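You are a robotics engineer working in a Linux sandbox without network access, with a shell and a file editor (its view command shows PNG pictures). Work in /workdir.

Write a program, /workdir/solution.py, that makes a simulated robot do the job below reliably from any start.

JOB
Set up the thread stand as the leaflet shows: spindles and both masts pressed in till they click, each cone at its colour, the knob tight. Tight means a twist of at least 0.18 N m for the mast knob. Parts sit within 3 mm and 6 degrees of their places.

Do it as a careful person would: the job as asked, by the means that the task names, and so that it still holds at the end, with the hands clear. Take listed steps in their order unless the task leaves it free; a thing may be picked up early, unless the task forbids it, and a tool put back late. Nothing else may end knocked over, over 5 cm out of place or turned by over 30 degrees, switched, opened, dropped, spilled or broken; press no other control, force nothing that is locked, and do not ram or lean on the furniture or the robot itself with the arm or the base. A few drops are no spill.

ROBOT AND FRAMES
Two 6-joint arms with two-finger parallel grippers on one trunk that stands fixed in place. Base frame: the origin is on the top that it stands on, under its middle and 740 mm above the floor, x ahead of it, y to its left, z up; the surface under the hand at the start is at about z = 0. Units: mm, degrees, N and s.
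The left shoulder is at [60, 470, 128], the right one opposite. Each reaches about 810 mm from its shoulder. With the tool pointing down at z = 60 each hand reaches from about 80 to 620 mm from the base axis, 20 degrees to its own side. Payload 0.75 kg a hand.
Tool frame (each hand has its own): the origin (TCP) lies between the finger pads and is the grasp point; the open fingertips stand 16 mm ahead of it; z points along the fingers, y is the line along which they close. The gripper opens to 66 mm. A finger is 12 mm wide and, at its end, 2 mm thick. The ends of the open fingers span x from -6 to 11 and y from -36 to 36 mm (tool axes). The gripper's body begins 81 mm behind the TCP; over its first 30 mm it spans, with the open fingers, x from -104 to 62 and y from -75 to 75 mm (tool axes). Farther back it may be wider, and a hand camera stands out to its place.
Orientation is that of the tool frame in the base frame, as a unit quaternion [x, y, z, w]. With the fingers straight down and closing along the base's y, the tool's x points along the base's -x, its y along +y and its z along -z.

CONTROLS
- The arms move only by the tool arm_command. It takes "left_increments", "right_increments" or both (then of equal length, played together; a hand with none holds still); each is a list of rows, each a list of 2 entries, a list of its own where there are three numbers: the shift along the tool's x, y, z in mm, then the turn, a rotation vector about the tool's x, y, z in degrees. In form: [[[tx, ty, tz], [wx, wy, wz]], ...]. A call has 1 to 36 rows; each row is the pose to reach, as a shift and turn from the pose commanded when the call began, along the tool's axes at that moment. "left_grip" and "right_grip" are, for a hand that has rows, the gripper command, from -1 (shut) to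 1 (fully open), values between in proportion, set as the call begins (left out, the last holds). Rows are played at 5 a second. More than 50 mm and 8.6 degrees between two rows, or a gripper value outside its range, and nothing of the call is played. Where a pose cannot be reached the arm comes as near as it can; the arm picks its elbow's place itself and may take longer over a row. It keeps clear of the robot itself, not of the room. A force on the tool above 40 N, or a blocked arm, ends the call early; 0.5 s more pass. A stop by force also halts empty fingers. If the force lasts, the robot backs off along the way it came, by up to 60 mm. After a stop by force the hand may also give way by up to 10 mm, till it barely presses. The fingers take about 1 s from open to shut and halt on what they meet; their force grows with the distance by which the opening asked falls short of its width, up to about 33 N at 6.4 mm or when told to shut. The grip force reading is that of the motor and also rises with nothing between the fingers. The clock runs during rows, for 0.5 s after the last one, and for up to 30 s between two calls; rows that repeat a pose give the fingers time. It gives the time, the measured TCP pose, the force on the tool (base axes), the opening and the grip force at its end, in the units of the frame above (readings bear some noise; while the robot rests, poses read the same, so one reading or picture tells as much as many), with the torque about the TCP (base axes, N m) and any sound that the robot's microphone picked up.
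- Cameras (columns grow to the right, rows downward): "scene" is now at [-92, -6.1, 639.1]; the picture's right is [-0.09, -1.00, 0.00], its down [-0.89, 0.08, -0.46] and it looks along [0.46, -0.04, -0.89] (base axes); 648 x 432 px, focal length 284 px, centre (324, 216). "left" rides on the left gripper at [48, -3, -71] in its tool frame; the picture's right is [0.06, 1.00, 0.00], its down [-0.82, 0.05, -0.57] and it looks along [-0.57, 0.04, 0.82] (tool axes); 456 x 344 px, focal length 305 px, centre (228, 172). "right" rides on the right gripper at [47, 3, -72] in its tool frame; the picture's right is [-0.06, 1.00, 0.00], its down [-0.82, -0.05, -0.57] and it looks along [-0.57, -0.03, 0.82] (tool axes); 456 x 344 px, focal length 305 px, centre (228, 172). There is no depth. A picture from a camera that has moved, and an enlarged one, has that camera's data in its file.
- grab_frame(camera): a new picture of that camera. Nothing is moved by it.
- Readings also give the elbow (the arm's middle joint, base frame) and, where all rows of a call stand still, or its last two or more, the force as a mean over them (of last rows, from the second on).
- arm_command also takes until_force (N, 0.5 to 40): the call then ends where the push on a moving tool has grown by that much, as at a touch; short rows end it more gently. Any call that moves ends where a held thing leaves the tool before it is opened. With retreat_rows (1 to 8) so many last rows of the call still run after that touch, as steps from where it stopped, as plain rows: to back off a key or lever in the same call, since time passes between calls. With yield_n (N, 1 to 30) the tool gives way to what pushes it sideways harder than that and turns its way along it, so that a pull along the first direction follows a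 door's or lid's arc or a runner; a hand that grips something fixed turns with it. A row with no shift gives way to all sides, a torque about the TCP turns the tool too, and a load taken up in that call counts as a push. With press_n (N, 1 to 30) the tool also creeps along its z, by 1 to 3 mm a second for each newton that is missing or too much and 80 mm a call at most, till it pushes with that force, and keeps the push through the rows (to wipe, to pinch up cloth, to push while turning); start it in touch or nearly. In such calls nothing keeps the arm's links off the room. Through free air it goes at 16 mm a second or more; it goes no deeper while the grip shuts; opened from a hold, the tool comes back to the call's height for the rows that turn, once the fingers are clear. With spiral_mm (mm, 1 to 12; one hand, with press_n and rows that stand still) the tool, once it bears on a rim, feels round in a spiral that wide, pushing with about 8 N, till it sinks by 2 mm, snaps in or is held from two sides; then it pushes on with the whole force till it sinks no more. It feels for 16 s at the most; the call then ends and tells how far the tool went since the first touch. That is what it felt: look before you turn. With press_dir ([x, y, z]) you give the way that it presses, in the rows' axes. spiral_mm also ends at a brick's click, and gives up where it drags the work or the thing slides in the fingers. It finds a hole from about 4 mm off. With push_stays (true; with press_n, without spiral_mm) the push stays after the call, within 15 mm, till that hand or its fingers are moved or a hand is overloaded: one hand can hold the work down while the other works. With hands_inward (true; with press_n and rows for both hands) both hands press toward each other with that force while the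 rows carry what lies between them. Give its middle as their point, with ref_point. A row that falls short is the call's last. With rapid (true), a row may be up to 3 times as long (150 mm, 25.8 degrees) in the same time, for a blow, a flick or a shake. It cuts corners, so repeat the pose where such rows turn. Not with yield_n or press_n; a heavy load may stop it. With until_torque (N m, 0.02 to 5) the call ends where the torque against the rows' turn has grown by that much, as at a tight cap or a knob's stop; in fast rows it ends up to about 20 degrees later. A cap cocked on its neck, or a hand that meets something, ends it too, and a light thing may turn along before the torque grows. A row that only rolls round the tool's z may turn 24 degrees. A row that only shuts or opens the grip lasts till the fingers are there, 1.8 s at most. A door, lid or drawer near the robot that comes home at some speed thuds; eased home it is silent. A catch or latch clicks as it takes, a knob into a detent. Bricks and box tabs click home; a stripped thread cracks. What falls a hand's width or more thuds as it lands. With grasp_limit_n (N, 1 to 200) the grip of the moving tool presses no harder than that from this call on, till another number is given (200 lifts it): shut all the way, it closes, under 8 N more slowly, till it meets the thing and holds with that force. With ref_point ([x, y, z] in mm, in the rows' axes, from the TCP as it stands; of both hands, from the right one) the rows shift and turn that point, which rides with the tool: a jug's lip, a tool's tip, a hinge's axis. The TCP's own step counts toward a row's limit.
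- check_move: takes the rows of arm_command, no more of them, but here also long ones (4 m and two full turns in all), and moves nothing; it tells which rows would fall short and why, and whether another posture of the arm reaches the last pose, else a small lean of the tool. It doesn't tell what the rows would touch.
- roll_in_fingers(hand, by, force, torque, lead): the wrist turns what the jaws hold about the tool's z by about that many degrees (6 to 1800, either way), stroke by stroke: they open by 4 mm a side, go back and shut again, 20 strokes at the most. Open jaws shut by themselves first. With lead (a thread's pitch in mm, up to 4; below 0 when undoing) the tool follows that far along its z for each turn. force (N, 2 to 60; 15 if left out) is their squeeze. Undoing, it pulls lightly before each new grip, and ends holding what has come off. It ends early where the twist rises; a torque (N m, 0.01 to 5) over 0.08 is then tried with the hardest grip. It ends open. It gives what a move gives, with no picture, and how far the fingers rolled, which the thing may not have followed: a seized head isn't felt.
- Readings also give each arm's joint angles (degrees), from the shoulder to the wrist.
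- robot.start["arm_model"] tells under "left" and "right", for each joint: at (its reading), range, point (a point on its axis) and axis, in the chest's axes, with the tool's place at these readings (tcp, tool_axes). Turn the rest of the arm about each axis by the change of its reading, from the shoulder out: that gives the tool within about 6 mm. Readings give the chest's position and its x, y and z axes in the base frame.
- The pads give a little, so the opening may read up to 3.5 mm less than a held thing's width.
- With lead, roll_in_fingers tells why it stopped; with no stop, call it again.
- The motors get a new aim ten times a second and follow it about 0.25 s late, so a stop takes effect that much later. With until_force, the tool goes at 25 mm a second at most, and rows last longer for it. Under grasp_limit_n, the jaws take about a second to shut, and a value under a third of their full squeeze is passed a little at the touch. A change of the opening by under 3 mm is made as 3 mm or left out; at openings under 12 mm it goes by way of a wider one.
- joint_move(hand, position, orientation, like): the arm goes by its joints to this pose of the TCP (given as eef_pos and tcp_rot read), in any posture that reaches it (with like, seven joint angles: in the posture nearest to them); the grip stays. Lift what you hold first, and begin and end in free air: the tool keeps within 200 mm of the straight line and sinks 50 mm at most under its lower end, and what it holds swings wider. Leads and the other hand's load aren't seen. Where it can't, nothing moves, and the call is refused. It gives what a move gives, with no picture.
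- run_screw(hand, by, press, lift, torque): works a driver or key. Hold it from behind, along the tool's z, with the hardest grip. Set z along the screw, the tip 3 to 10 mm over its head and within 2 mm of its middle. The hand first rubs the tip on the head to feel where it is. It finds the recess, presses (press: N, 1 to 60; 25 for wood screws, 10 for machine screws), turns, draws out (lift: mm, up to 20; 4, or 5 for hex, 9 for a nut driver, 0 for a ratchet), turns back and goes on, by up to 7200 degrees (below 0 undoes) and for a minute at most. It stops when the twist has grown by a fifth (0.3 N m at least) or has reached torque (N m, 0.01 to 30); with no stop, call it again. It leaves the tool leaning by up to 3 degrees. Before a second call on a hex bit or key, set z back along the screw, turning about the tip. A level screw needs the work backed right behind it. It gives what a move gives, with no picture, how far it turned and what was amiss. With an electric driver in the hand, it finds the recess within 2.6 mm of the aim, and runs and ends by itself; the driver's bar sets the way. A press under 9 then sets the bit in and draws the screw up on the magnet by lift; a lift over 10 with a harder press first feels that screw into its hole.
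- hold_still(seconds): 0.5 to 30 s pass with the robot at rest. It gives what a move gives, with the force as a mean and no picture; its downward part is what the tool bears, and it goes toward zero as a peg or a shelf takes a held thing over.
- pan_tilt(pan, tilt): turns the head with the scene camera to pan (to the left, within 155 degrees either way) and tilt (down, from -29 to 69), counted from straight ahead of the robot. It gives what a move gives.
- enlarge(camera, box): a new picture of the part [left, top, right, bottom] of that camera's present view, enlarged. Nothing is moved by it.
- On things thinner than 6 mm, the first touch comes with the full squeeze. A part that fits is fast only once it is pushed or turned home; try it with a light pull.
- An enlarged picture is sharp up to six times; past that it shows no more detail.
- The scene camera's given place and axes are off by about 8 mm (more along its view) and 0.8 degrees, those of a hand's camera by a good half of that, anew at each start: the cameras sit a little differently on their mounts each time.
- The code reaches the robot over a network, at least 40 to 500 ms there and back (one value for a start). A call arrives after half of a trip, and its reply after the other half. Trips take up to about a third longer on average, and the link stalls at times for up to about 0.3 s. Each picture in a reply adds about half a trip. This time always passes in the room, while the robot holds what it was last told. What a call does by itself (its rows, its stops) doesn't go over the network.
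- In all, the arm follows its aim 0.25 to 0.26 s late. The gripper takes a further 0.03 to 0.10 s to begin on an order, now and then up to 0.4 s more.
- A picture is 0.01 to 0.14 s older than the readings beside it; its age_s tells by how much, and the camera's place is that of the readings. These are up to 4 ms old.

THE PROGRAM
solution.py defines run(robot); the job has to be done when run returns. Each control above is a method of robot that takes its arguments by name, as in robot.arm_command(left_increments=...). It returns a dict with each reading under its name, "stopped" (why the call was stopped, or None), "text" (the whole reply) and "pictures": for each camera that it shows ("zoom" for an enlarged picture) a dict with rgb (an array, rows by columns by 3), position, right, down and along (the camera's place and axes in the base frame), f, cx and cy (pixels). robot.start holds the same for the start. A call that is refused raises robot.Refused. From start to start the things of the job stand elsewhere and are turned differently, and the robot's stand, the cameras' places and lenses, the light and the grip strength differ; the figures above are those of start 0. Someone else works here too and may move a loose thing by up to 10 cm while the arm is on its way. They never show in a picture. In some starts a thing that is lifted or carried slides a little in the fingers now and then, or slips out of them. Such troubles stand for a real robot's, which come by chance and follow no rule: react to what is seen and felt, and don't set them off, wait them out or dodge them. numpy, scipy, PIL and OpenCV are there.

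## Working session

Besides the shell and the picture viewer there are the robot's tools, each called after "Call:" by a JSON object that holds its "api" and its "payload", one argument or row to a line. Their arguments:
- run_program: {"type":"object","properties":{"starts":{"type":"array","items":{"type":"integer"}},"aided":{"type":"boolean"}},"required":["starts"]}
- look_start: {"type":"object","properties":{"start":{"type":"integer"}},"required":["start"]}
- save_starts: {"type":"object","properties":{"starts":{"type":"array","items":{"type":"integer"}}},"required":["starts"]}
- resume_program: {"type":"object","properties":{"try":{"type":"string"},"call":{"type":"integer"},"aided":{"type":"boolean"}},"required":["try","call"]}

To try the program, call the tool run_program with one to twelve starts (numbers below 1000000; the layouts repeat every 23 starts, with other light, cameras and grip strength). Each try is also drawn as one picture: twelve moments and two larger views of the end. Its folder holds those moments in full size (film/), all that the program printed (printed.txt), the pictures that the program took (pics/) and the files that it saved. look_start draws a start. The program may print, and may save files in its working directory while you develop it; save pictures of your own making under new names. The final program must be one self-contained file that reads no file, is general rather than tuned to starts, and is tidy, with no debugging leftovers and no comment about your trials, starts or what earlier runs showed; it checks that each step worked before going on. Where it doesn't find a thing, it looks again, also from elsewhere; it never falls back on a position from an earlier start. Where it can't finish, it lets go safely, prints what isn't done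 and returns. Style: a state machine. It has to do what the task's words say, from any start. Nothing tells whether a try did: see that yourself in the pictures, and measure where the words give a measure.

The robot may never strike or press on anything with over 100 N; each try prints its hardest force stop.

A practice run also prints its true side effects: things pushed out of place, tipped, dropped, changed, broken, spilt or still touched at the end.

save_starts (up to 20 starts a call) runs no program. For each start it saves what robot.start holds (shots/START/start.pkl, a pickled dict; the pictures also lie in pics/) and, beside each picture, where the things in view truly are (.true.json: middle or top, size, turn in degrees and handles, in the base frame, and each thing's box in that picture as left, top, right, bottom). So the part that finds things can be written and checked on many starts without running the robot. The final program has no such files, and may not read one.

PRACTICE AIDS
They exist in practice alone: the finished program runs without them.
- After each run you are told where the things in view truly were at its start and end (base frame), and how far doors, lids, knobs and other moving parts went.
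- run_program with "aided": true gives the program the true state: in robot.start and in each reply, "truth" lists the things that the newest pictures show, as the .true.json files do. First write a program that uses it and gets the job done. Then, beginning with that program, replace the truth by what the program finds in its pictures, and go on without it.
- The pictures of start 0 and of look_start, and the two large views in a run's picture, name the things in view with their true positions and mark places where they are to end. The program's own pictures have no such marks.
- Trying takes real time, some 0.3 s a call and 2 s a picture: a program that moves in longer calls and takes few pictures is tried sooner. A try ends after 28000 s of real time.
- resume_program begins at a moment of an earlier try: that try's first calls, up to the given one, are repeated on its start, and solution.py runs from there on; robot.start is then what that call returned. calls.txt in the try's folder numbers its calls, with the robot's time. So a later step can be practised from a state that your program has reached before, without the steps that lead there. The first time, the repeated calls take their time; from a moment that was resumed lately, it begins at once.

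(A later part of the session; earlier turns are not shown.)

```bash
cd /workdir && wc -l src/*.py && ls runs | tail -8
```

```text
  183 src/a_core.py
  256 src/b_fit.py
  188 src/c_shapes.py
   81 src/d_rig.py
  188 src/e_arm.py
  232 src/f_world.py
  453 src/g_plan.py
  332 src/h_job.py
   37 src/i_dev.py
   15 src/kin0.py
   77 src/v0.py
   39 src/xlib.py
 2081 total
030_start2
030_start3
030_start4
030_start5
030_start6
030_start7
030_start8
031_start0
```

```bash
cd /workdir && cat src/a_core.py src/b_fit.py
```

```text
"""Sets up the overlock thread stand as its leaflet shows.

The program finds the parts with the scene camera, calibrates both arms on the stand's
base, slides the base to where the arms can work on it, and fits the parts in the
leaflet's order. Lengths are in mm and angles in radians; poses are 4 x 4 matrices.
"""
import functools
import itertools
from dataclasses import dataclass

import cv2
import numpy as np
from scipy.spatial.transform import Rotation

DEG = np.pi / 180
UP = np.array([0.0, 0.0, 1.0])
HANDS = ("left", "right")
np.set_printoptions(precision=2, suppress=True, linewidth=170)  #DEV
LOG = open("log.txt", "w") if __name__ != "offline" else None  #DEV
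def log(*a): print(*a, file=LOG, flush=True)  #DEV


class Setback(Exception):
    """A step did not work; the state machine looks again and has another go."""


# ---------------------------------------------------------------- geometry

def turn(rotvec):
    return cv2.Rodrigues(np.array(rotvec, float))[0]


def rotvec(R):
    return Rotation.from_matrix(R[:3, :3]).as_rotvec()


def rot_z(a):
    c, s = np.cos(a), np.sin(a)
    return np.array([[c, -s, 0], [s, c, 0], [0, 0, 1]])


def rot_y(a):
    c, s = np.cos(a), np.sin(a)
    return np.array([[c, 0, s], [0, 1, 0], [-s, 0, c]])


def pose(p=(0, 0, 0), R=np.eye(3)):
    T = np.eye(4)
    T[:3, :3], T[:3, 3] = R, p
    return T


def flat(x, y, yaw=0.0, z=0.0):
    return pose((x, y, z), rot_z(yaw))


def inv(T):
    return pose(-T[:3, :3].T @ T[:3, 3], T[:3, :3].T)


def apply(T, points):
    return np.asarray(points, float) @ T[:3, :3].T + T[:3, 3]


def shifted(T, by):
    return pose(by) @ T


def nudge(x):
    """The pose of a shift x[:3] and a rotation vector x[3:]."""
    return pose(x[:3], turn(x[3:]))


def twist(T):
    return np.r_[T[:3, 3], rotvec(T)]


def yaw_of(T):
    return np.arctan2(T[1, 0], T[0, 0])


def lean_of(T):
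    return np.arccos(np.clip(T[2, 2], -1, 1))


def wrap(a, period=2 * np.pi):
    return (a + period / 2) % period - period / 2


def norm(v):
    return np.linalg.norm(v, axis=-1)


def gap(A, B):
    """Distance between two poses, seen from above."""
    return norm(A[:2, 3] - B[:2, 3])


def effort(A, B):
    """The length of a move, with a degree of turn counted as 4 mm."""
    cosine = np.clip((np.sum(A[:3, :3] * B[:3, :3]) - 1) / 2, -1, 1)
    return max(norm(A[:3, 3] - B[:3, 3]), 4 * np.arccos(cosine) / DEG)


def between(A, B, shares):
    turned = rotvec(inv(A) @ B)
    return [pose(A[:3, 3] + s * (B[:3, 3] - A[:3, 3]), A[:3, :3] @ turn(s * turned)) for s in shares]


def straight(A, B, step):
    """Poses on the straight way from A to B, slowing down at both ends."""
    n = int(1.5 * effort(A, B) / step) + 1
    return between(A, B, (1 - np.cos(np.pi * np.arange(1, n + 1) / n)) / 2)


def tool_down(p, heading, tilt=0.0):
    """The tool at p, its camera looking along heading, its fingers tilted that way."""
    return pose(p, rot_z(heading) @ rot_y(np.pi - tilt))


def heading_of(T):
    return np.arctan2(-T[0, 1], T[1, 1])


# ---------------------------------------------------------------- arm kinematics

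SHOULDER = {"left": np.array([60.0, 470.0, 128.0]), "right": np.array([60.0, -470.0, 128.0])}
UPPER_ARM = np.array([59.55, 0.0, 300.0])
FOREARM, HAND = 300.0, 199.73
JOINT_LOW = np.array([-150, -70, 24, -120, 12, -163]) * DEG
JOINT_HIGH = np.array([150, 66, 168, 120, 120, 163]) * DEG


def links(hand, q):
    """Where the upper arm's corner, the elbow and the wrist are, and the tool's pose."""
    R = rot_z(q[0]) @ rot_y(q[1])
    corner = SHOULDER[hand] + R[:, 2] * UPPER_ARM[2]
    elbow = SHOULDER[hand] + R @ UPPER_ARM
    R = R @ rot_y(q[2])
    wrist = elbow + R[:, 2] * FOREARM
    R = R @ rot_z(q[3]) @ rot_y(q[4]) @ rot_z(q[5])
    return corner, elbow, wrist, pose(wrist + R[:, 2] * HAND, R)


def forward(hand, q):
    return links(hand, q)[3]


def inverse(hand, T):
    """Joint angles for a tool pose, elbow up; None beyond the arm's reach."""
    w = T[:3, 3] - T[:3, 2] * HAND - SHOULDER[hand]
    upper, d = norm(UPPER_ARM), norm(w)
    if not 20 < d < upper + FOREARM:
        return None
    bend = np.arctan2(UPPER_ARM[0], UPPER_ARM[2])
    waist = np.arctan2(w[1], w[0])
    shoulder = (np.arctan2(norm(w[:2]), w[2]) - bend
                - np.arccos((upper ** 2 + d ** 2 - FOREARM ** 2) / (2 * upper * d)))
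    elbow = np.pi + bend - np.arccos((upper ** 2 + FOREARM ** 2 - d ** 2) / (2 * upper * FOREARM))
    M = (rot_z(waist) @ rot_y(shoulder + elbow)).T @ T[:3, :3]
    return np.array([waist, shoulder, elbow, np.arctan2(M[1, 2], M[0, 2]),
                     np.arccos(np.clip(M[2, 2], -1, 1)), np.arctan2(M[2, 1], -M[2, 0])])


def joint_room(q):
    """How far each joint is from the ends of its range, and the arm from folding onto itself."""
    folded = 0.22 * q[1] + q[2] + 0.3 * q[4] * np.cos(q[3])
    return np.r_[np.minimum(q - JOINT_LOW, JOINT_HIGH - q), 167 * DEG - folded]


def joint_margin(q):
    return -np.pi if q is None else joint_room(q).min()


def joint_friction(hand, q):
    """How far each joint sags under its aim, and how far it trails it when it moves."""
    _, elbow, wrist, T = links(hand, q)
    out = rot_z(q[0])[:, 0]
    reach = [(p - SHOULDER[hand]) @ out for p in (elbow, wrist, T[:3, 3])]
    load = np.dot(reach, [0.0091, 0.0084, 0.0029])
    sag = np.array([0, -0.1 - 0.2 * load, -0.3, 0, 0, 0])
    trail = np.array([0.13, 0.68 + 0.075 * abs(load), 0.3, 0.16, 0.26, 0.15])
    return sag * DEG, trail * DEG


# ---------------------------------------------------------------- fitting outlines to pictures

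# What tells a thing's side of an edge from the other side, as weights on log R, G, B.
BRIGHT = np.ones(3) / 3
DARK = -BRIGHT
NOT_GREEN = np.array([1.0, -2.0, 1.0])
RED = np.array([0.7, -0.7, 0.0])
ANY = np.zeros(3)

# Log red and log blue over green, less those of the table.
TABLE_CHROMA = np.float32([-0.24, -0.12])
COLOURS = {"table": (0, 0), "white": (0.2, 0.08), "black": (0.2, 0.08), "wood": (0.5, -0.2), "red": (1.0, 0.1),
           "orange": (0.8, -0.36), "teal": (-0.5, 0.17), "purple": (0.53, 0.7), "yellow": (0.3, -0.8)}
NEAREST_COLOUR = np.argmin([norm(np.dstack(np.mgrid[-64:64, -64:64]) / 50 - c) for c in COLOURS.values()], 0)


class View:
    """A picture, with the pose that its camera reported and the pose that it really had.

    cover holds for each pixel the height below which something else hides what is there.
    """

    def __init__(self, picture, camera):
        self.camera, self.rgb, self.f = camera, picture["rgb"], picture["f"]
        u, _, vt = np.linalg.svd(np.array([picture[k] for k in ("right", "down", "along")]).T)
        self.reported = self.pose = pose(picture["position"], u @ vt)
        self.centre = np.array([picture["cx"], picture["cy"]])
        self.size = np.array(self.rgb.shape[1::-1])
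        self.cover = np.full(self.rgb.shape[:2], -np.inf, "f4")
        self.blurred = {}

    def soft(self, sigma):
        if sigma not in self.blurred:
            self.blurred[sigma] = np.log(cv2.GaussianBlur(self.rgb.astype("f4"), (0, 0), sigma) + 30)
        return self.blurred[sigma]

    def pixels(self, in_camera):
        return in_camera[..., :2] / np.maximum(in_camera[..., 2:], 1) * self.f + self.centre

    def project(self, points):
        return self.pixels(apply(inv(self.pose), points))

    def rays(self, uv):
        xy = (np.asarray(uv, float) - self.centre) / self.f
        return np.concatenate([xy, np.ones_like(xy[..., :1])], -1) @ self.pose[:3, :3].T

    def on_plane(self, uv, z):
        """The points at height z that these pixels show."""
        rays = self.rays(uv)
        return self.pose[:3, 3] + rays * (z - self.pose[2, 3]) / np.minimum(rays[..., 2:], -1e-3)

    def at(self, image, uv):
        i = np.clip(uv, 0, self.size - 1).astype(int)
        return image[i[..., 1], i[..., 0]]

    def sees(self, uv, z):
        return ((uv > 3) & (uv < self.size - 3)).all(-1) & (z > self.at(self.cover, uv))

    def hide(self, points, top=np.inf, margin=2.5):
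        """Covers what lies behind a convex body with these corners, up to the height top."""
        c = apply(inv(self.pose), points)
        c = c[c[:, 2] > 15]
        if len(c) > 2:
            hull, mask = cv2.convexHull(self.pixels(c).astype("i4")), np.zeros(self.cover.shape, "u1")
            cv2.fillConvexPoly(mask, hull, 1)
            cv2.polylines(mask, [hull], True, 1, int(2 * margin * self.f / np.median(c[:, 2])) + 2)
            v, u = np.nonzero(mask)
            rays, middle = self.rays(np.c_[u, v]), points[:, :2].mean(0)
            away = max(norm(middle - self.pose[:2, 3]) - norm(points[:, :2] - middle).max(), 0)
            met = self.pose[2, 3] + away * rays[:, 2] / (norm(rays[:, :2]) + 1e-9)
            self.cover[v, u] = np.maximum(self.cover[v, u], np.minimum(met, top))

    def sample(self, uv, sigma):
        return sample(self.soft(sigma), uv)

    def colours(self):
        """For each pixel, its place in COLOURS, judged against the table's green."""
        light = np.log(cv2.GaussianBlur(self.rgb.astype("f4"), (0, 0), 1.2) + 10)
        chroma = light[..., ::2] - light[..., 1:2]
        green = (chroma.mean(-1) < -0.12) & (np.abs(chroma[..., 0] - chroma[..., 1]) < 0.3)
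        chroma -= np.median(chroma[green], 0) if green.sum() > 500 else TABLE_CHROMA
        steps = np.clip(chroma * 50 + 64.5, 0, 127).astype("u1")
        colours = NEAREST_COLOUR[steps[..., 0], steps[..., 1]]
        table, level = (colours == 0).astype("f4"), light.mean(-1)
        near = [cv2.blur(cv2.blur(a, (121, 121)), (121, 121)) for a in (level * table, table)]
        around = (near[0] + 0.01 * np.median(level)) / (near[1] + 0.01)
        colours[(colours == 1) & (level < around - 0.25)] = 2
        colours[(colours == 0) & (level < around - 0.55)] = 2
        return colours

    def shows(self, colour, points):
        """Which of these points are in view, and which of those have this colour."""
        c = apply(inv(self.pose), points)
        uv = self.pixels(c)
        seen = self.sees(uv, np.asarray(points)[..., 2]) & (c[..., 2] > 20)
        return seen, seen & (self.at(self.colours, uv) == list(COLOURS).index(colour))


def sample(image, uv):
    points = (uv - 0.5).astype("f4").reshape(-1, 2)
    padded = np.pad(points, ((0, -len(points) % 256), (0, 0))).reshape(-1, 256, 2)
    values = cv2.remap(image, padded, None, cv2.INTER_LINEAR, borderMode=cv2.BORDER_REPLICATE)
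    return values.reshape((-1,) + image.shape[2:])[:len(points)].reshape(uv.shape[:-1] + image.shape[2:])


class Outline:
    """Points on the edges of a thing that can be seen from eye, in the thing's frame."""

    def __init__(self, eye):
        self.eye, self.rows = eye, []

    def add(self, points, along, outward, contrast, shown=True):
        rows = np.hstack(np.broadcast_arrays(points, along, outward, contrast))
        self.rows.append(rows[np.broadcast_to(shown, len(rows))])

    def line(self, a, b, outward, contrast, n):
        a, b = np.array(a, float), np.array(b, float)
        steps = (np.arange(n)[:, None] + 0.7) / (n + 0.4)
        self.add(a + (b - a) * steps, (b - a) / norm(b - a), outward, contrast)

    def ring(self, centre, radius, contrast, n, facing=(-2, 2)):
        """A level circle, as far as its cosine towards the eye lies within facing."""
        a = np.arange(n) * 2 * np.pi / n
        out = np.c_[np.cos(a), np.sin(a), np.zeros(n)]
        points = np.add(centre, radius * out)
        sight = (self.eye - points)[:, :2]
        cosine = (sight * out[:, :2]).sum(1) / (norm(sight) + 1e-9)
        self.add(points, np.cross(UP, out), out, contrast, (cosine > facing[0]) & (cosine < facing[1]))

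    def flanks(self, r0, z0, r1, z1, contrast, n):
        """The two silhouette lines of a cone round the z axis."""
        cosine = (r0 + (r1 - r0) / (z1 - z0) * (self.eye[2] - z0)) / (norm(self.eye[:2]) + 1e-9)
        if abs(cosine) < 0.95:
            for side in (-1, 1):
                out = rot_z(np.arctan2(self.eye[1], self.eye[0]) + side * np.arccos(cosine))[:, 0]
                self.line(out * r0 + UP * z0, out * r1 + UP * z1, out, contrast, n)

    def rectangle(self, centre, half, contrast, spacing, near=True, far=True):
        """A level rectangle; near and far choose the sides that face the eye or face away."""
        for axis, side in itertools.product((0, 1), (-1, 1)):
            out, along = np.eye(3)[axis] * side, np.eye(3)[1 - axis] * half[1 - axis]
            middle = np.add(centre, out * half[axis])
            if near if (self.eye - middle) @ out > 0 else far:
                n = max(3, round(2 * half[1 - axis] / spacing))
                self.line(middle - along, middle + along, out, contrast, n)

    def post(self, half, z0, z1, contrast, n):
        """The two silhouette edges of an upright square bar."""
        for sx, sy in itertools.product((-1, 1), (-1, 1)):
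            if (self.eye[0] * sx > half) != (self.eye[1] * sy > half):
                out = np.array([sx, sy, 0.0])
                self.line(out * half + UP * z0, out * half + UP * z1, out, contrast, n)


def outline_in(view, shape, T):
    """A shape's edge points at pose T that the view shows: points, pixels, normals, contrasts."""
    M = inv(view.pose) @ T
    outline = Outline(inv(M)[:3, 3])
    shape(outline)
    points, along, out, contrast = np.split(np.vstack(outline.rows), 4, axis=1)
    in_camera = apply(M, points)
    uv = view.pixels(in_camera)
    normal = (view.pixels(apply(M, points + 0.1 * along)) - uv)[:, ::-1] * [1, -1]
    normal /= norm(normal)[:, None] + 1e-9
    normal *= np.where(((view.pixels(apply(M, points + 0.1 * out)) - uv) * normal).sum(1) < 0, -1, 1)[:, None]
    shown = view.sees(uv, apply(T, points)[:, 2]) & (in_camera[:, 2] > 20)
    return points[shown], uv[shown], normal[shown], contrast[shown]


def edge_strength(step, contrast):
    return np.where(contrast.any(-1), (step * contrast).sum(-1), 0.58 * norm(step))


def nearest_edges(view, uv, normal, contrast, reach):
    """How far along each normal the best edge lies, in pixels, and how strong it is."""
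    step = 1.0 if reach <= 6 else 2.0 if reach <= 16 else 3.0
    t = np.arange(-np.ceil(reach / step) - 2, np.ceil(reach / step) + 3) * step
    across = (normal[:, ::-1] * [1, -1])[:, None, None] * (np.array([-1.5, 0, 1.5]) * step)[:, None]
    profile = view.sample(uv[:, None, None] + normal[:, None, None] * t[:, None, None] + across, 0.7 * step).mean(2)
    s = edge_strength(profile[:, :-2] - profile[:, 2:], contrast[:, None])
    middle, t = s[:, 1:-1], t[2:-2]
    peak = (middle >= s[:, :-2]) & (middle > s[:, 2:]) & (middle > 0)
    i = np.arange(len(uv))
    j = np.argmax(np.where(peak, np.sqrt(np.abs(middle)) * np.exp(-0.5 * (t / reach) ** 2), -1), 1)
    a, b, c = s[i, j], s[i, j + 1], s[i, j + 2]
    offset = t[j] + step * np.clip(0.5 * (a - c) / np.minimum(a - 2 * b + c, -1e-9), -0.5, 0.5)
    return offset, np.where(peak[i, j], b, 0)


class Fit:
    """A shape's pose fitted to the edges in some views, starting from a guess.

    quality is the share of the outline in view that was found, count the number of
    points found, and information the inverse covariance of the pose.
    """

    def __init__(self, views, shape, guess, spread, reaches=(12, 8, 5, 3, 2, 2), faint=0.03):
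        self.pose, self.quality, self.count, self.information = guess, 0.0, 0, np.zeros((6, 6))
        moved = np.zeros(6)
        for reach in reaches:
            rows = np.vstack([self.measure(view, shape, reach) for view in views])
            shown = len(rows)
            rows = rows[rows[:, 7] > faint]
            if len(rows) < 6:
                self.quality, self.count = 0.0, 0
                return
            J, offset, trust = rows[:, :6] @ spread, rows[:, 6], np.minimum(rows[:, 7] / (4 * faint), 1)
            step = np.zeros(6)
            for scale in np.maximum(reach / np.array([2, 3, 4, 5]), 0.5):
                weight = trust / (1 + ((offset - J @ step) / scale) ** 2) ** 2 / (2 * scale) ** 2
                step = np.linalg.solve(J.T @ (J * weight[:, None]) + np.eye(6), J.T @ (weight * offset) - moved)
            moved += step
            self.pose = self.pose @ nudge(spread @ step)
            self.count = int((np.abs(offset - J @ step) < 0.6 * max(reach, 2)).sum())
            self.quality = self.count / shown
            self.information = rows[:, :6].T @ (rows[:, :6] * weight[:, None])

    def measure(self, view, shape, reach):
        points, uv, normal, contrast = outline_in(view, shape, self.pose)
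        if not len(points):
            return np.zeros((0, 8))
        M = inv(view.pose) @ self.pose
        c = apply(M, points)
        g = np.c_[normal, -(normal * c[:, :2]).sum(1) / c[:, 2]] * view.f / c[:, 2:] @ M[:3, :3]
        return np.c_[g, np.cross(points, g), np.transpose(nearest_edges(view, uv, normal, contrast, reach))]


def spread(shift, rise=0.0, lean=0.0, yaw=0.0, pivot=0.0):
    """How far a pose may be off in its own axes, leaning about a point at height pivot."""
    modes = np.diag(np.r_[np.broadcast_to(shift, 2), rise, np.broadcast_to(lean, 2), yaw].astype(float))
    modes[:3, 3:] = np.cross(UP * pivot, modes[3:, 3:].T).T
    return modes


def search(view, shape, T, spans, about=None, step=3.0, cap=0.15):
    """The pose near T at which a shape's outline meets the most edges, and its score.

    spans tells how far it may be shifted along and turned about the axes of the frame about.
    """
    about = T if about is None else about
    outline = outline_in(view, shape, T)
    points, uv, normal, contrast = (column[::len(column) // 130 + 1] for column in outline)
    if len(uv) < 8:
        return T, -1.0
    local, to_camera = apply(inv(about) @ T, points), inv(view.pose) @ about
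    travels = [np.median(norm(view.pixels(apply(to_camera @ nudge(x), local)) - uv)) for x in np.diag(spans)]
    counts = np.round(np.array(travels) / step)
    nudges = np.array(list(itertools.product(*[np.arange(-n, n + 1) / max(n, 1) for n in counts]))) * spans
    moved = local @ Rotation.from_rotvec(-nudges[:, 3:]).as_matrix() + nudges[:, None, :3]
    at, half = view.pixels(apply(to_camera, moved)), normal * step * 0.8
    strength = edge_strength(view.sample(at - half, 0.7 * step) - view.sample(at + half, 0.7 * step), contrast)
    scores = (np.clip(strength, -cap / 3, cap) * view.sees(at, apply(T, points)[:, 2])).mean(1) / cap
    return about @ nudge(nudges[scores.argmax()]) @ inv(about) @ T, scores.max()
```

```bash
cd /workdir && cat src/c_shapes.py src/d_rig.py src/e_arm.py
```

```text
# ---------------------------------------------------------------- the parts

# Each part's frame lies in the middle of its underside. The base's x runs along its row of seats.
SEATS = {"orange": -145.0, "teal": -60.0, "purple": 60.0, "yellow": 145.0}
SEAT_RADIUS, SEAT_TOP, PLATE_TOP, SOCKET_TOP = 28.0, 23.2, 11.3, 39.0
TAG_Y = -41.2


def base_shape(o):
    for x in SEATS.values():
        o.ring((x, 0, SEAT_TOP), SEAT_RADIUS, BRIGHT, 28)
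        o.ring((x, 0, SEAT_TOP - 0.5), 3.64, DARK, 10, facing=(-0.3, 2))
        o.rectangle((x, TAG_Y, PLATE_TOP), (19.6, 7.1), ANY, 5)
    o.rectangle((0, -3.45, PLATE_TOP), (184.25, 48.05), BRIGHT, 9, near=False)
    o.rectangle((0, 0, SOCKET_TOP), (14.2, 14.2), BRIGHT, 6)
    o.rectangle((0, 0, SOCKET_TOP), (7.9, 7.9), DARK, 4)


def rack_shape(o):
    o.rectangle((0, 0, 25), (97, 20), RED, 5, near=False)
    o.rectangle((0, 0, 0), (97, 20), RED, 5, far=False)


def spindle_shape(o):
    o.ring((0, 0, 87), 3.5, NOT_GREEN, 28)
    o.ring((0, 0, 10), 5.8, ANY, 16, facing=(0.3, 2))
    o.flanks(5.8, 14, 5.8, 78, ANY, 8)


def holder_shape(o):
    o.ring((0, 0, 32), 6.4, DARK, 16)
    o.ring((0, 0, 32), 13.2, DARK, 24, facing=(-2, -0.3))
    o.ring((0, 0, 32), 13.2, BRIGHT, 24, facing=(0, 2))
    o.ring((0, 0, 0), 24, DARK, 40, facing=(-0.2, 2))


def cone_shape(o):
    o.ring((0, 0, 95), 12.8, BRIGHT, 28, facing=(-2, 0))
    o.ring((0, 0, 95), 8.8, DARK, 24)
    o.ring((0, 0, 88), 12.8, BRIGHT, 28, facing=(0.5, 2))
    o.ring((0, 0, 83), 21.3, ANY, 32, facing=(-2, -0.5))
    o.ring((0, 0, 2), 29, ANY, 32, facing=(0.5, 2))
    o.flanks(29, 0, 21.3, 83, ANY, 14)


def mast_shape(o):
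    o.rectangle((0, 0, 158), (4.7, 4.7), NOT_GREEN, 1.5)
    o.rectangle((0, 0, 141), (7.7, 7.7), NOT_GREEN, 2, far=False)
    o.post(7.7, 5, 141, ANY, 20)
    o.rectangle((0, 0, 0), (7.7, 7.7), ANY, 3, far=False)


def extension_shape(o):
    o.ring((0, 0, 115), 3, NOT_GREEN, 16, facing=(-2, 0))
    o.rectangle((0, 0, 104), (4.7, 4.7), ANY, 1.5, far=False)
    o.rectangle((0, 0, 90), (7.6, 7.6), NOT_GREEN, 2, far=False)
    o.post(7.6, 45, 90, ANY, 8)
    o.rectangle((0, 0, 0), (9.5, 9.5), DARK, 2.5, far=False)
    o.post(9.5, 0, 20, DARK, 5)


def bar_shape(o):
    o.rectangle((0, 0, 14), (160, 11.6), DARK, 6, near=False)
    o.rectangle((0, 0, 0), (160, 11.6), DARK, 6, far=False)
    for x in SEATS.values():
        o.ring((x, 0, 14.7), 6.9, BRIGHT, 14)
        o.ring((x, 0, 14.7), 2.8, DARK, 8)


def knob_shape(o):
    o.ring((0, 0, 16), 15, RED, 32, facing=(-2, -0.1))
    o.ring((0, 0, 0.7), 15, RED, 32, facing=(0.2, 2))
    o.ring((0, 0, 18), 13.06, ANY, 32)


def finger_corners(opening, side):
    """A finger's corners as the hand's camera sees them, from its outer side round its tip."""
    corners = np.array([[15.97, 15.29, -20], [9.56, 1.22, 11.76], [6.7, -1.46, 11.76],
                        [0.68, -1.5, 11.33], [-9.71, 1.12, -20]])
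    return (corners + [0, opening / 2, 0]) * [1, side, 1]


def open_fingers_shape(o):
    for side in (-1, 1):
        outer, tip, front, back, inner = finger_corners(66, side)
        o.line(tip, outer, (1, 0, 1), DARK, 20)
        o.line(front, back, (0, -side, 0), DARK, 8)
        o.line(back, inner, (0, -side, 0), DARK, 20)


def block(half_x, half_y, bottom, top, x=0.0, y=0.0, radius=0.0):
    """A solid: an upright box, widened all round by radius."""
    return x, y, half_x, half_y, radius, bottom, top


def rod(radius, bottom, top, x=0.0, y=0.0):
    return block(0, 0, bottom, top, x, y, radius)


@functools.cache
def skin(solid, spacing=12.0):
    """Points all over a solid's sides."""
    x, y, half_x, half_y, radius, bottom, top = solid
    if radius:
        a = np.linspace(0, 2 * np.pi, max(8, int(7 * radius / spacing)), endpoint=False)
        rim = radius * np.c_[np.cos(a), np.sin(a)]
    else:
        xs, ys = (np.linspace(-h, h, int(2 * h / spacing) + 2) for h in (half_x, half_y))
        rim = np.array([(u, v) for u in xs for v in ys if abs(u) == half_x or abs(v) == half_y])
    heights = np.linspace(bottom, top, int((top - bottom) / (2 * spacing)) + 2)
    return np.array([(x + u, y + v, z) for z in heights for u, v in rim])


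@dataclass(eq=False)
class Kind:
    """A kind of thing: how it looks, and for a part how it is held and where it goes."""

    name: str
    shape: object
    solids: tuple
    patch: tuple = None     # the solid that shows the thing's colour
    sides: int = 0          # turns about z that leave it the same; 0 for a round thing
    grip: float = 0.0       # height of the fingers' hold on it
    width: float = 0.0      # its width there
    tilt: float = 0.0       # the most that the hand may be tilted on it
    entry: float = 0.0      # its height over the table where it meets its place on the stand
    seat: float = 0.0       # and where it is home

    def skin(self):
        return np.vstack([skin(solid) for solid in self.solids])

    @property
    def height(self):
        return max(solid[-1] for solid in self.solids)


BASE = Kind("base", base_shape,
            (block(185, 48.5, 0, PLATE_TOP, y=-3.5), block(14.2, 14.2, 0, SOCKET_TOP),
             *[rod(SEAT_RADIUS, 0, SEAT_TOP, x) for x in SEATS.values()]),
            patch=block(185, 48.5, 11, 12, y=-3.5), sides=1)
RACK = Kind("rack", rack_shape, (block(97, 20, 0, 25),), patch=block(97, 20, 5, 24), sides=2)
SPINDLE = Kind("spindle", spindle_shape, (rod(5.8, 0, 87),),
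               grip=64, width=11.6, tilt=20 * DEG, entry=SEAT_TOP, seat=12.7)
HOLDER = Kind("cone holder", holder_shape, (rod(24, 0, 4), rod(17.5, 4, 32)), patch=rod(17, 2, 28),
              grip=13, width=34, tilt=30 * DEG, entry=99.7, seat=SEAT_TOP)
CONE = Kind("cone", cone_shape, (rod(29, 0, 30), rod(26.2, 30, 60), rod(23.5, 60, 83), rod(12.8, 83, 95)),
            patch=rod(23, 8, 70), grip=76, width=45, tilt=50 * DEG, entry=99.7, seat=26)
MAST = Kind("lower mast", mast_shape, (block(8, 8, 0, 141), block(5, 5, 141, 158)), sides=4,
            grip=125, width=15.5, tilt=20 * DEG, entry=SOCKET_TOP, seat=12)
EXTENSION = Kind("mast extension", extension_shape,
                 (block(9.5, 9.5, 0, 24), block(7.8, 7.8, 24, 90), block(5, 5, 90, 104), rod(3, 104, 115)),
                 patch=rod(9, 2, 20), sides=4, grip=68, width=15.3, tilt=20 * DEG, entry=170, seat=151.5)
BAR = Kind("guide bar", bar_shape, (block(160, 11.6, 0, 14.7),), patch=block(160, 11.6, 7, 14), sides=2,
           grip=9.5, width=23.2, tilt=15 * DEG, entry=266.5, seat=241.5)
KNOB = Kind("knob", knob_shape, (rod(15, 0, 18),), patch=rod(14, 3, 17),
            grip=12, width=29, tilt=30 * DEG, entry=266.5, seat=261)

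# Where the spindles and the lower mast stand in their rack, along it and up.
RACK_SLOTS = [(SPINDLE, x, 15.0) for x in (-77.0, -39.0, -1.0, 37.0)] + [(MAST, 77.0, 4.0)]


# ---------------------------------------------------------------- the hand

PAD = np.array([2.5, 0.0, 9.0])     # where the fingers hold a thing, in the tool's frame
TIPS = np.array([3.0, 0.0, 16.0])   # where the shut fingers end
RAIL = block(24, 56, -120, -78)     # the fingers slide along it


def finger_points(opening, side, back=-78.0):
    """Points all over a finger, from its tip to so far behind the TCP."""
    points = []
    for z in np.linspace(16, back, int((16 - back) / 12) + 1):
        s = (16 - z) / 94
        for x, y in itertools.product(np.linspace(-2 - 26 * s, 9.5 + 18 * s, 2 + int(4 * s)),
                                      np.linspace(-1.5 + 7 * s, 1.5 + 40 * s, 2 + int(2.9 * s))):
            points.append((x, side * (opening / 2 + y), z))
    return np.array(points)


@functools.cache
def hand_points(opening):
    """Points all over the hand: fingers, rail, wrist, camera and the housing opposite it."""
    housing = [block(41, half, -145, -85, x=-65) for half in (24, 12)]
    body = [RAIL, block(12, 56, -120, -78), *housing, rod(34, -200, -120), block(20, 14, -95, -62, x=44)]
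    return np.vstack([finger_points(opening, -1), finger_points(opening, 1), *map(skin, body)])


# ---------------------------------------------------------------- calibration

class Calibration:
    """Estimates how the cameras and joints differ from their readings, and where the base is.

    Every picture of the base or of the open fingers gives that thing's pose relative to
    the camera; one least-squares problem makes all of them agree.
    """

    SCENE = slice(0, 6)
    JOINTS = {"left": slice(6, 12), "right": slice(18, 24)}
    MOUNT = {"left": slice(12, 18), "right": slice(24, 30)}
    PRIOR = np.r_[9, 9, 12, [0.8 * DEG] * 3,
                  np.tile(np.r_[np.array([1.2, 0.5, 0.5, 3, 2, 2]) * DEG, 4, 4, 4, [0.45 * DEG] * 3], 2)]
    NOISE = np.r_[0.3, 0.3, 0.4, [0.08 * DEG] * 3]

    def __init__(self, start):
        self.x = np.zeros(len(self.PRIOR))
        self.sightings = []
        self.reported_mount = {hand: inv(read_pose(start, hand)) @ View(start["pictures"][hand], hand).reported
                               for hand in HANDS}

    def offsets(self, hand):
        return self.x[self.JOINTS[hand]]

    def mount(self, hand, x=None):
        return self.reported_mount[hand] @ nudge((self.x if x is None else x)[self.MOUNT[hand]])

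    def camera(self, name, reported, x=None):
        """The true pose of a camera that reports this one."""
        x = self.x if x is None else x
        if name == "scene":
            return reported @ nudge(x[self.SCENE])
        q = inverse(name, reported @ inv(self.reported_mount[name]))
        return forward(name, q + x[self.JOINTS[name]]) @ self.mount(name, x)

    def base(self):
        return flat(*self.x[-3:])

    def base_has_moved(self, guess):
        self.x = np.r_[self.x, guess[:2, 3], yaw_of(guess)]

    def misfit(self, x, name, reported, index, camera_in_thing, weights):
        if index is None:
            thing_in_camera = inv(self.mount(name, x))
        else:
            thing_in_camera = inv(self.camera(name, reported, x)) @ flat(*x[index:index + 3])
        return weights @ twist(camera_in_thing @ thing_in_camera)

    def add(self, view, fit, of_base=True):
        H = fit.information
        H = H - H @ np.linalg.solve(H + np.diag(self.NOISE ** -2), H)
        values, vectors = np.linalg.eigh(H)
        weights = (vectors * np.sqrt(np.maximum(values, 0))).T
        name, index = view.camera, len(self.x) - 3
        sighting = (name, view.reported, index if of_base else None, inv(fit.pose) @ view.pose, weights)
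        own = np.r_[self.SCENE] if name == "scene" else np.r_[self.JOINTS[name], self.MOUNT[name]]
        columns = np.r_[own, index:index + 3]
        slopes = [self.misfit(self.x + dx, *sighting) - self.misfit(self.x, *sighting)
                  for dx in 1e-5 * np.eye(len(self.x))[columns]]
        self.sightings.append((sighting, columns, np.transpose(slopes) / 1e-5))
        self.solve()

    def solve(self):
        n = len(self.PRIOR)
        prior = np.r_[self.PRIOR, np.tile([100, 100, 1], (len(self.x) - n) // 3)] ** -2.0
        for round_ in range(6):
            H, g = np.diag(prior), np.r_[prior[:n] * self.x[:n], np.zeros(len(self.x) - n)]
            for sighting, columns, J in self.sightings:
                r = self.misfit(self.x, *sighting)
                weight = 1 / np.sqrt(1 + r @ r / 16) if round_ else 1
                H[np.ix_(columns, columns)] += weight * J.T @ J
                g[columns] += weight * J.T @ r
            self.x = self.x - np.linalg.solve(H, g)
        self.residuals = np.array([norm(self.misfit(self.x, *s[0])) for s in self.sightings]).round(1)  #DEV


def read_pose(reading, hand):
    return pose(reading[hand + "_eef_pos"], Rotation.from_quat(reading[hand + "_tcp_rot"]).as_matrix())


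# ---------------------------------------------------------------- the robot

class Rig:
    """The robot with its latest readings and its calibration."""

    def __init__(self, robot):
        self.robot, self.reading, self.clicks = robot, robot.start, 0
        self.calibration = Calibration(robot.start)
        self.arms = {hand: Arm(self, hand) for hand in HANDS}

    def call(self, control, **arguments):
        try:
            reply = getattr(self.robot, control)(**arguments)
        except self.robot.Refused as refusal:
            raise Setback(f"{control} was refused: {refusal}")
        if "left_eef_pos" in reply:
            self.reading = reply
        self.clicks += "snap" in str(reply.get("heard"))
        self.calls = getattr(self, "calls", 0) + 1  #DEV
        more = [l for l in reply["text"].split("\n") if not l.startswith(("left_", "right_", "chest", "head", "time", "left joints", "right joints", "stops so far"))]  #DEV
        if more and control not in ("grab_frame", "enlarge"): log("      #%d" % self.calls, control, more)  #DEV
        return reply

    def view(self, picture, camera):
        view = View(picture, camera)
        view.pose = self.calibration.camera(camera, view.reported)
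        view.number = self.calls  #DEV
        return view

    def overview(self):
        """A sharp picture of the whole table, put together from six enlarged ones."""
        tiles = [[self.call("enlarge", camera="scene", box=[left, top, left + 216, top + 144])["pictures"]["zoom"]
                  for left in (0, 216, 432)] for top in (60, 204)]
        rgb = np.vstack([np.hstack([tile["rgb"] for tile in row]) for row in tiles])
        return self.view({**tiles[0][0], "rgb": rgb}, "scene")


class Arm:
    """Moves a hand to true poses, allowing for its joints' offsets, sag and friction."""

    STIFFNESS = np.array([200, 350, 350, 100, 150, 50]) * 1000.0    # of the joints, N mm per radian

    def __init__(self, rig, hand):
        self.rig, self.hand = rig, hand
        self.resync(0)

    def read(self, what):
        return self.rig.reading[f"{self.hand}_{what}"]

    def read_joints(self):
        return inverse(self.hand, read_pose(self.rig.reading, self.hand))

    def pose(self):
        return forward(self.hand, self.read_joints() + self.rig.calibration.offsets(self.hand))

    def opening(self):
        return self.read("gripper_width")

    def look(self):
        view = self.rig.view(self.rig.call("grab_frame", camera=self.hand)["pictures"][self.hand], self.hand)
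        for side in (-1, 1):
            view.hide(apply(self.pose(), finger_points(self.opening(), side, back=-60)), margin=1.0)
        return view

    def trailing(self):
        """For each joint, how far (-1 to 1) the aim has gone into the friction's dead band."""
        q = self.read_joints()
        sag, band = joint_friction(self.hand, q)
        return np.clip((self.aim - q - sag) / band, -1, 1)

    def aims(self, poses):
        """The joint aims that make the hand pass through these poses, and the last trailing."""
        q, trailing, aims = self.read_joints(), self.trailing(), []
        for T in poses:
            wanted = inverse(self.hand, T)
            if wanted is None:
                raise Setback("a pose is out of reach")
            wanted = wanted - self.rig.calibration.offsets(self.hand)
            trailing = np.clip(trailing + (wanted - q) / (0.03 * DEG), -1, 1)
            q = wanted
            sag, band = joint_friction(self.hand, q)
            aims.append(q + sag + band * trailing)
        return aims, trailing

    def lead(self, force):
        """How far the aim has to lead the joints for the hand to push with this force."""
        q = self.read_joints()
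        moves = [forward(self.hand, q + dq)[:3, 3] - forward(self.hand, q)[:3, 3] for dq in 1e-5 * np.eye(6)]
        return np.array(moves) / 1e-5 @ force / self.STIFFNESS

    def command(self, aims, opening=None, **options):
        """Plays joint aims in one call; tells why it was stopped, if it was."""
        to_start = inv(forward(self.hand, self.aim))
        rows = [twist(to_start @ forward(self.hand, aim)) for aim in aims]
        options[self.hand + "_increments"] = [[r[:3].tolist(), (r[3:] / DEG).tolist()] for r in rows]
        if opening is not None:
            options[self.hand + "_grip"] = float(np.clip(opening / 33 - 1, -1, 1))
        stopped = self.rig.call("arm_command", **options)["stopped"]
        TRACE.append((self.hand, self.aim, np.array(aims), self.read_joints(), self.read("wrist_force") + self.read("moment"), stopped, self.opening(), self.rig.calls))  #DEV
        self.aim = self.read_joints() if stopped else aims[-1]
        return stopped

    def play(self, aims, opening=None):
        """Plays any number of joint aims, with more between them where a step is too long for a row."""
        rows = [self.aim]
        for aim in aims:
            step = twist(inv(forward(self.hand, rows[-1])) @ forward(self.hand, aim))
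            n = int(max(norm(step[:3]) / 46, norm(step[3:]) / (8 * DEG))) + 1
            rows += list(np.linspace(rows[-1], aim, n + 1)[1:])
        for some in np.array_split(rows[1:] + rows[-1:], (len(rows) + 35) // 36):
            stopped = self.command(some, opening)
            if stopped:
                raise Setback(f"the {self.hand} arm was stopped: {stopped}")

    def resync(self, trailing):
        q = self.read_joints()
        sag, band = joint_friction(self.hand, q)
        self.aim = q + sag + band * trailing

    def glide(self, *route, step=15.0, opening=None):
        """Goes through the poses of a route in straight lines."""
        self.follow([T for A, B in zip((self.pose(), *route), route) for T in straight(A, B, step)], opening)
        if step < 15: log("      glide", self.pose()[:3, 3] - route[-1][:3, 3], (rotvec(self.pose() @ inv(route[-1])) / DEG).round(1), "z %.1f" % route[-1][2, 3], self.read("wrist_force"))  #DEV

    def swing(self, T, opening=None):
        """Goes to T with every joint turning evenly."""
        joints = np.linspace(inverse(self.hand, self.pose()), inverse(self.hand, T), int(effort(self.pose(), T) / 30) + 2)
        self.follow([forward(self.hand, q) for q in joints[1:]], opening)

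    def follow(self, poses, opening=None):
        before = self.read_joints()
        aims, trailing = self.aims(poses)
        self.play(aims, opening)
        went_along = (self.read_joints() - before) * trailing > 0.05 * DEG
        self.resync(np.where(went_along, trailing, self.trailing()))

    def ease(self, T, hops, back=UP):
        """Comes to T from one side in hops, each of which corrects the error of the one before."""
        for hop in hops:
            self.glide(shifted(T, back * hop), step=6)

    def relax(self):
        """Takes the push off the hand where it stands."""
        q = self.read_joints()
        self.play(np.linspace(self.aim, q + joint_friction(self.hand, q)[0], 4)[1:])

    def set_opening(self, opening):
        self.play([self.aim] * 3, opening)
        log("      opening", opening, self.opening(), self.read("gripper_force"))  #DEV
        return self.opening()

    def press(self, forces=(12, 18, 23, 27, 31, 34, 36, 38, 39)):
        """Pushes down harder and harder until there is a click; tells whether there was."""
        clicks, start = self.rig.clicks, self.pose()
        for force in forces:
            strayed = (self.pose() - start)[:3, 3]
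            wanted = (np.array(self.read("wrist_force")) - UP * force) * (0.4, 0.4, 1) - strayed * (1, 1, 0)
            aims = np.linspace(self.aim, self.aim + self.lead(wanted), 5)[[1, 2, 3, 4, 4, 4]]
            stopped = self.command(aims)
            log("      press", force, self.pose()[:3, 3] - start[:3, 3], "F", self.read("wrist_force"))  #DEV
            if stopped or self.rig.clicks > clicks or norm(self.pose()[:3, 3] - start[:3, 3]) > 14:
                break
        self.relax()
        return self.rig.clicks > clicks

    def haul(self, poses, force):
        """Passes through poses against about this force, leaning in by as much more as the hand lags.

        It ends early when what it holds begins to work out of the fingers.
        """
        aims, lean, opening = self.aims(poses)[0], self.lead(force), self.opening()
        for i in range(0, len(poses), 3):
            if self.opening() < opening - 0.25:
                break
            self.play([aim + lean for aim in aims[i:i + 3]])
            lean += 0.7 * (inverse(self.hand, poses[i:i + 3][-1]) - inverse(self.hand, self.pose()))
            log("      haul", self.pose()[:3, 3] - poses[i:i + 3][-1][:3, 3], lean / DEG, self.read("wrist_force"), self.opening())  #DEV
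        self.relax()

    def roll(self, to, step, **options):
        """Turns the last joint alone; tells why it was stopped, if it was."""
        end = np.r_[self.aim[:5], to]
        stopped = self.command(np.linspace(self.aim, end, int(abs(to - self.aim[5]) / step) + 2)[1:], **options)
        self.aim = np.r_[end[:5], self.aim[5]]
        log("      roll", (self.read_joints()[5] / DEG).round(1), "lag %.1f" % ((self.aim[5] - self.read_joints()[5]) / DEG), self.pose()[:3, 3], "F", self.read("wrist_force"), "M", self.read("moment"), self.opening())  #DEV
        return stopped
```

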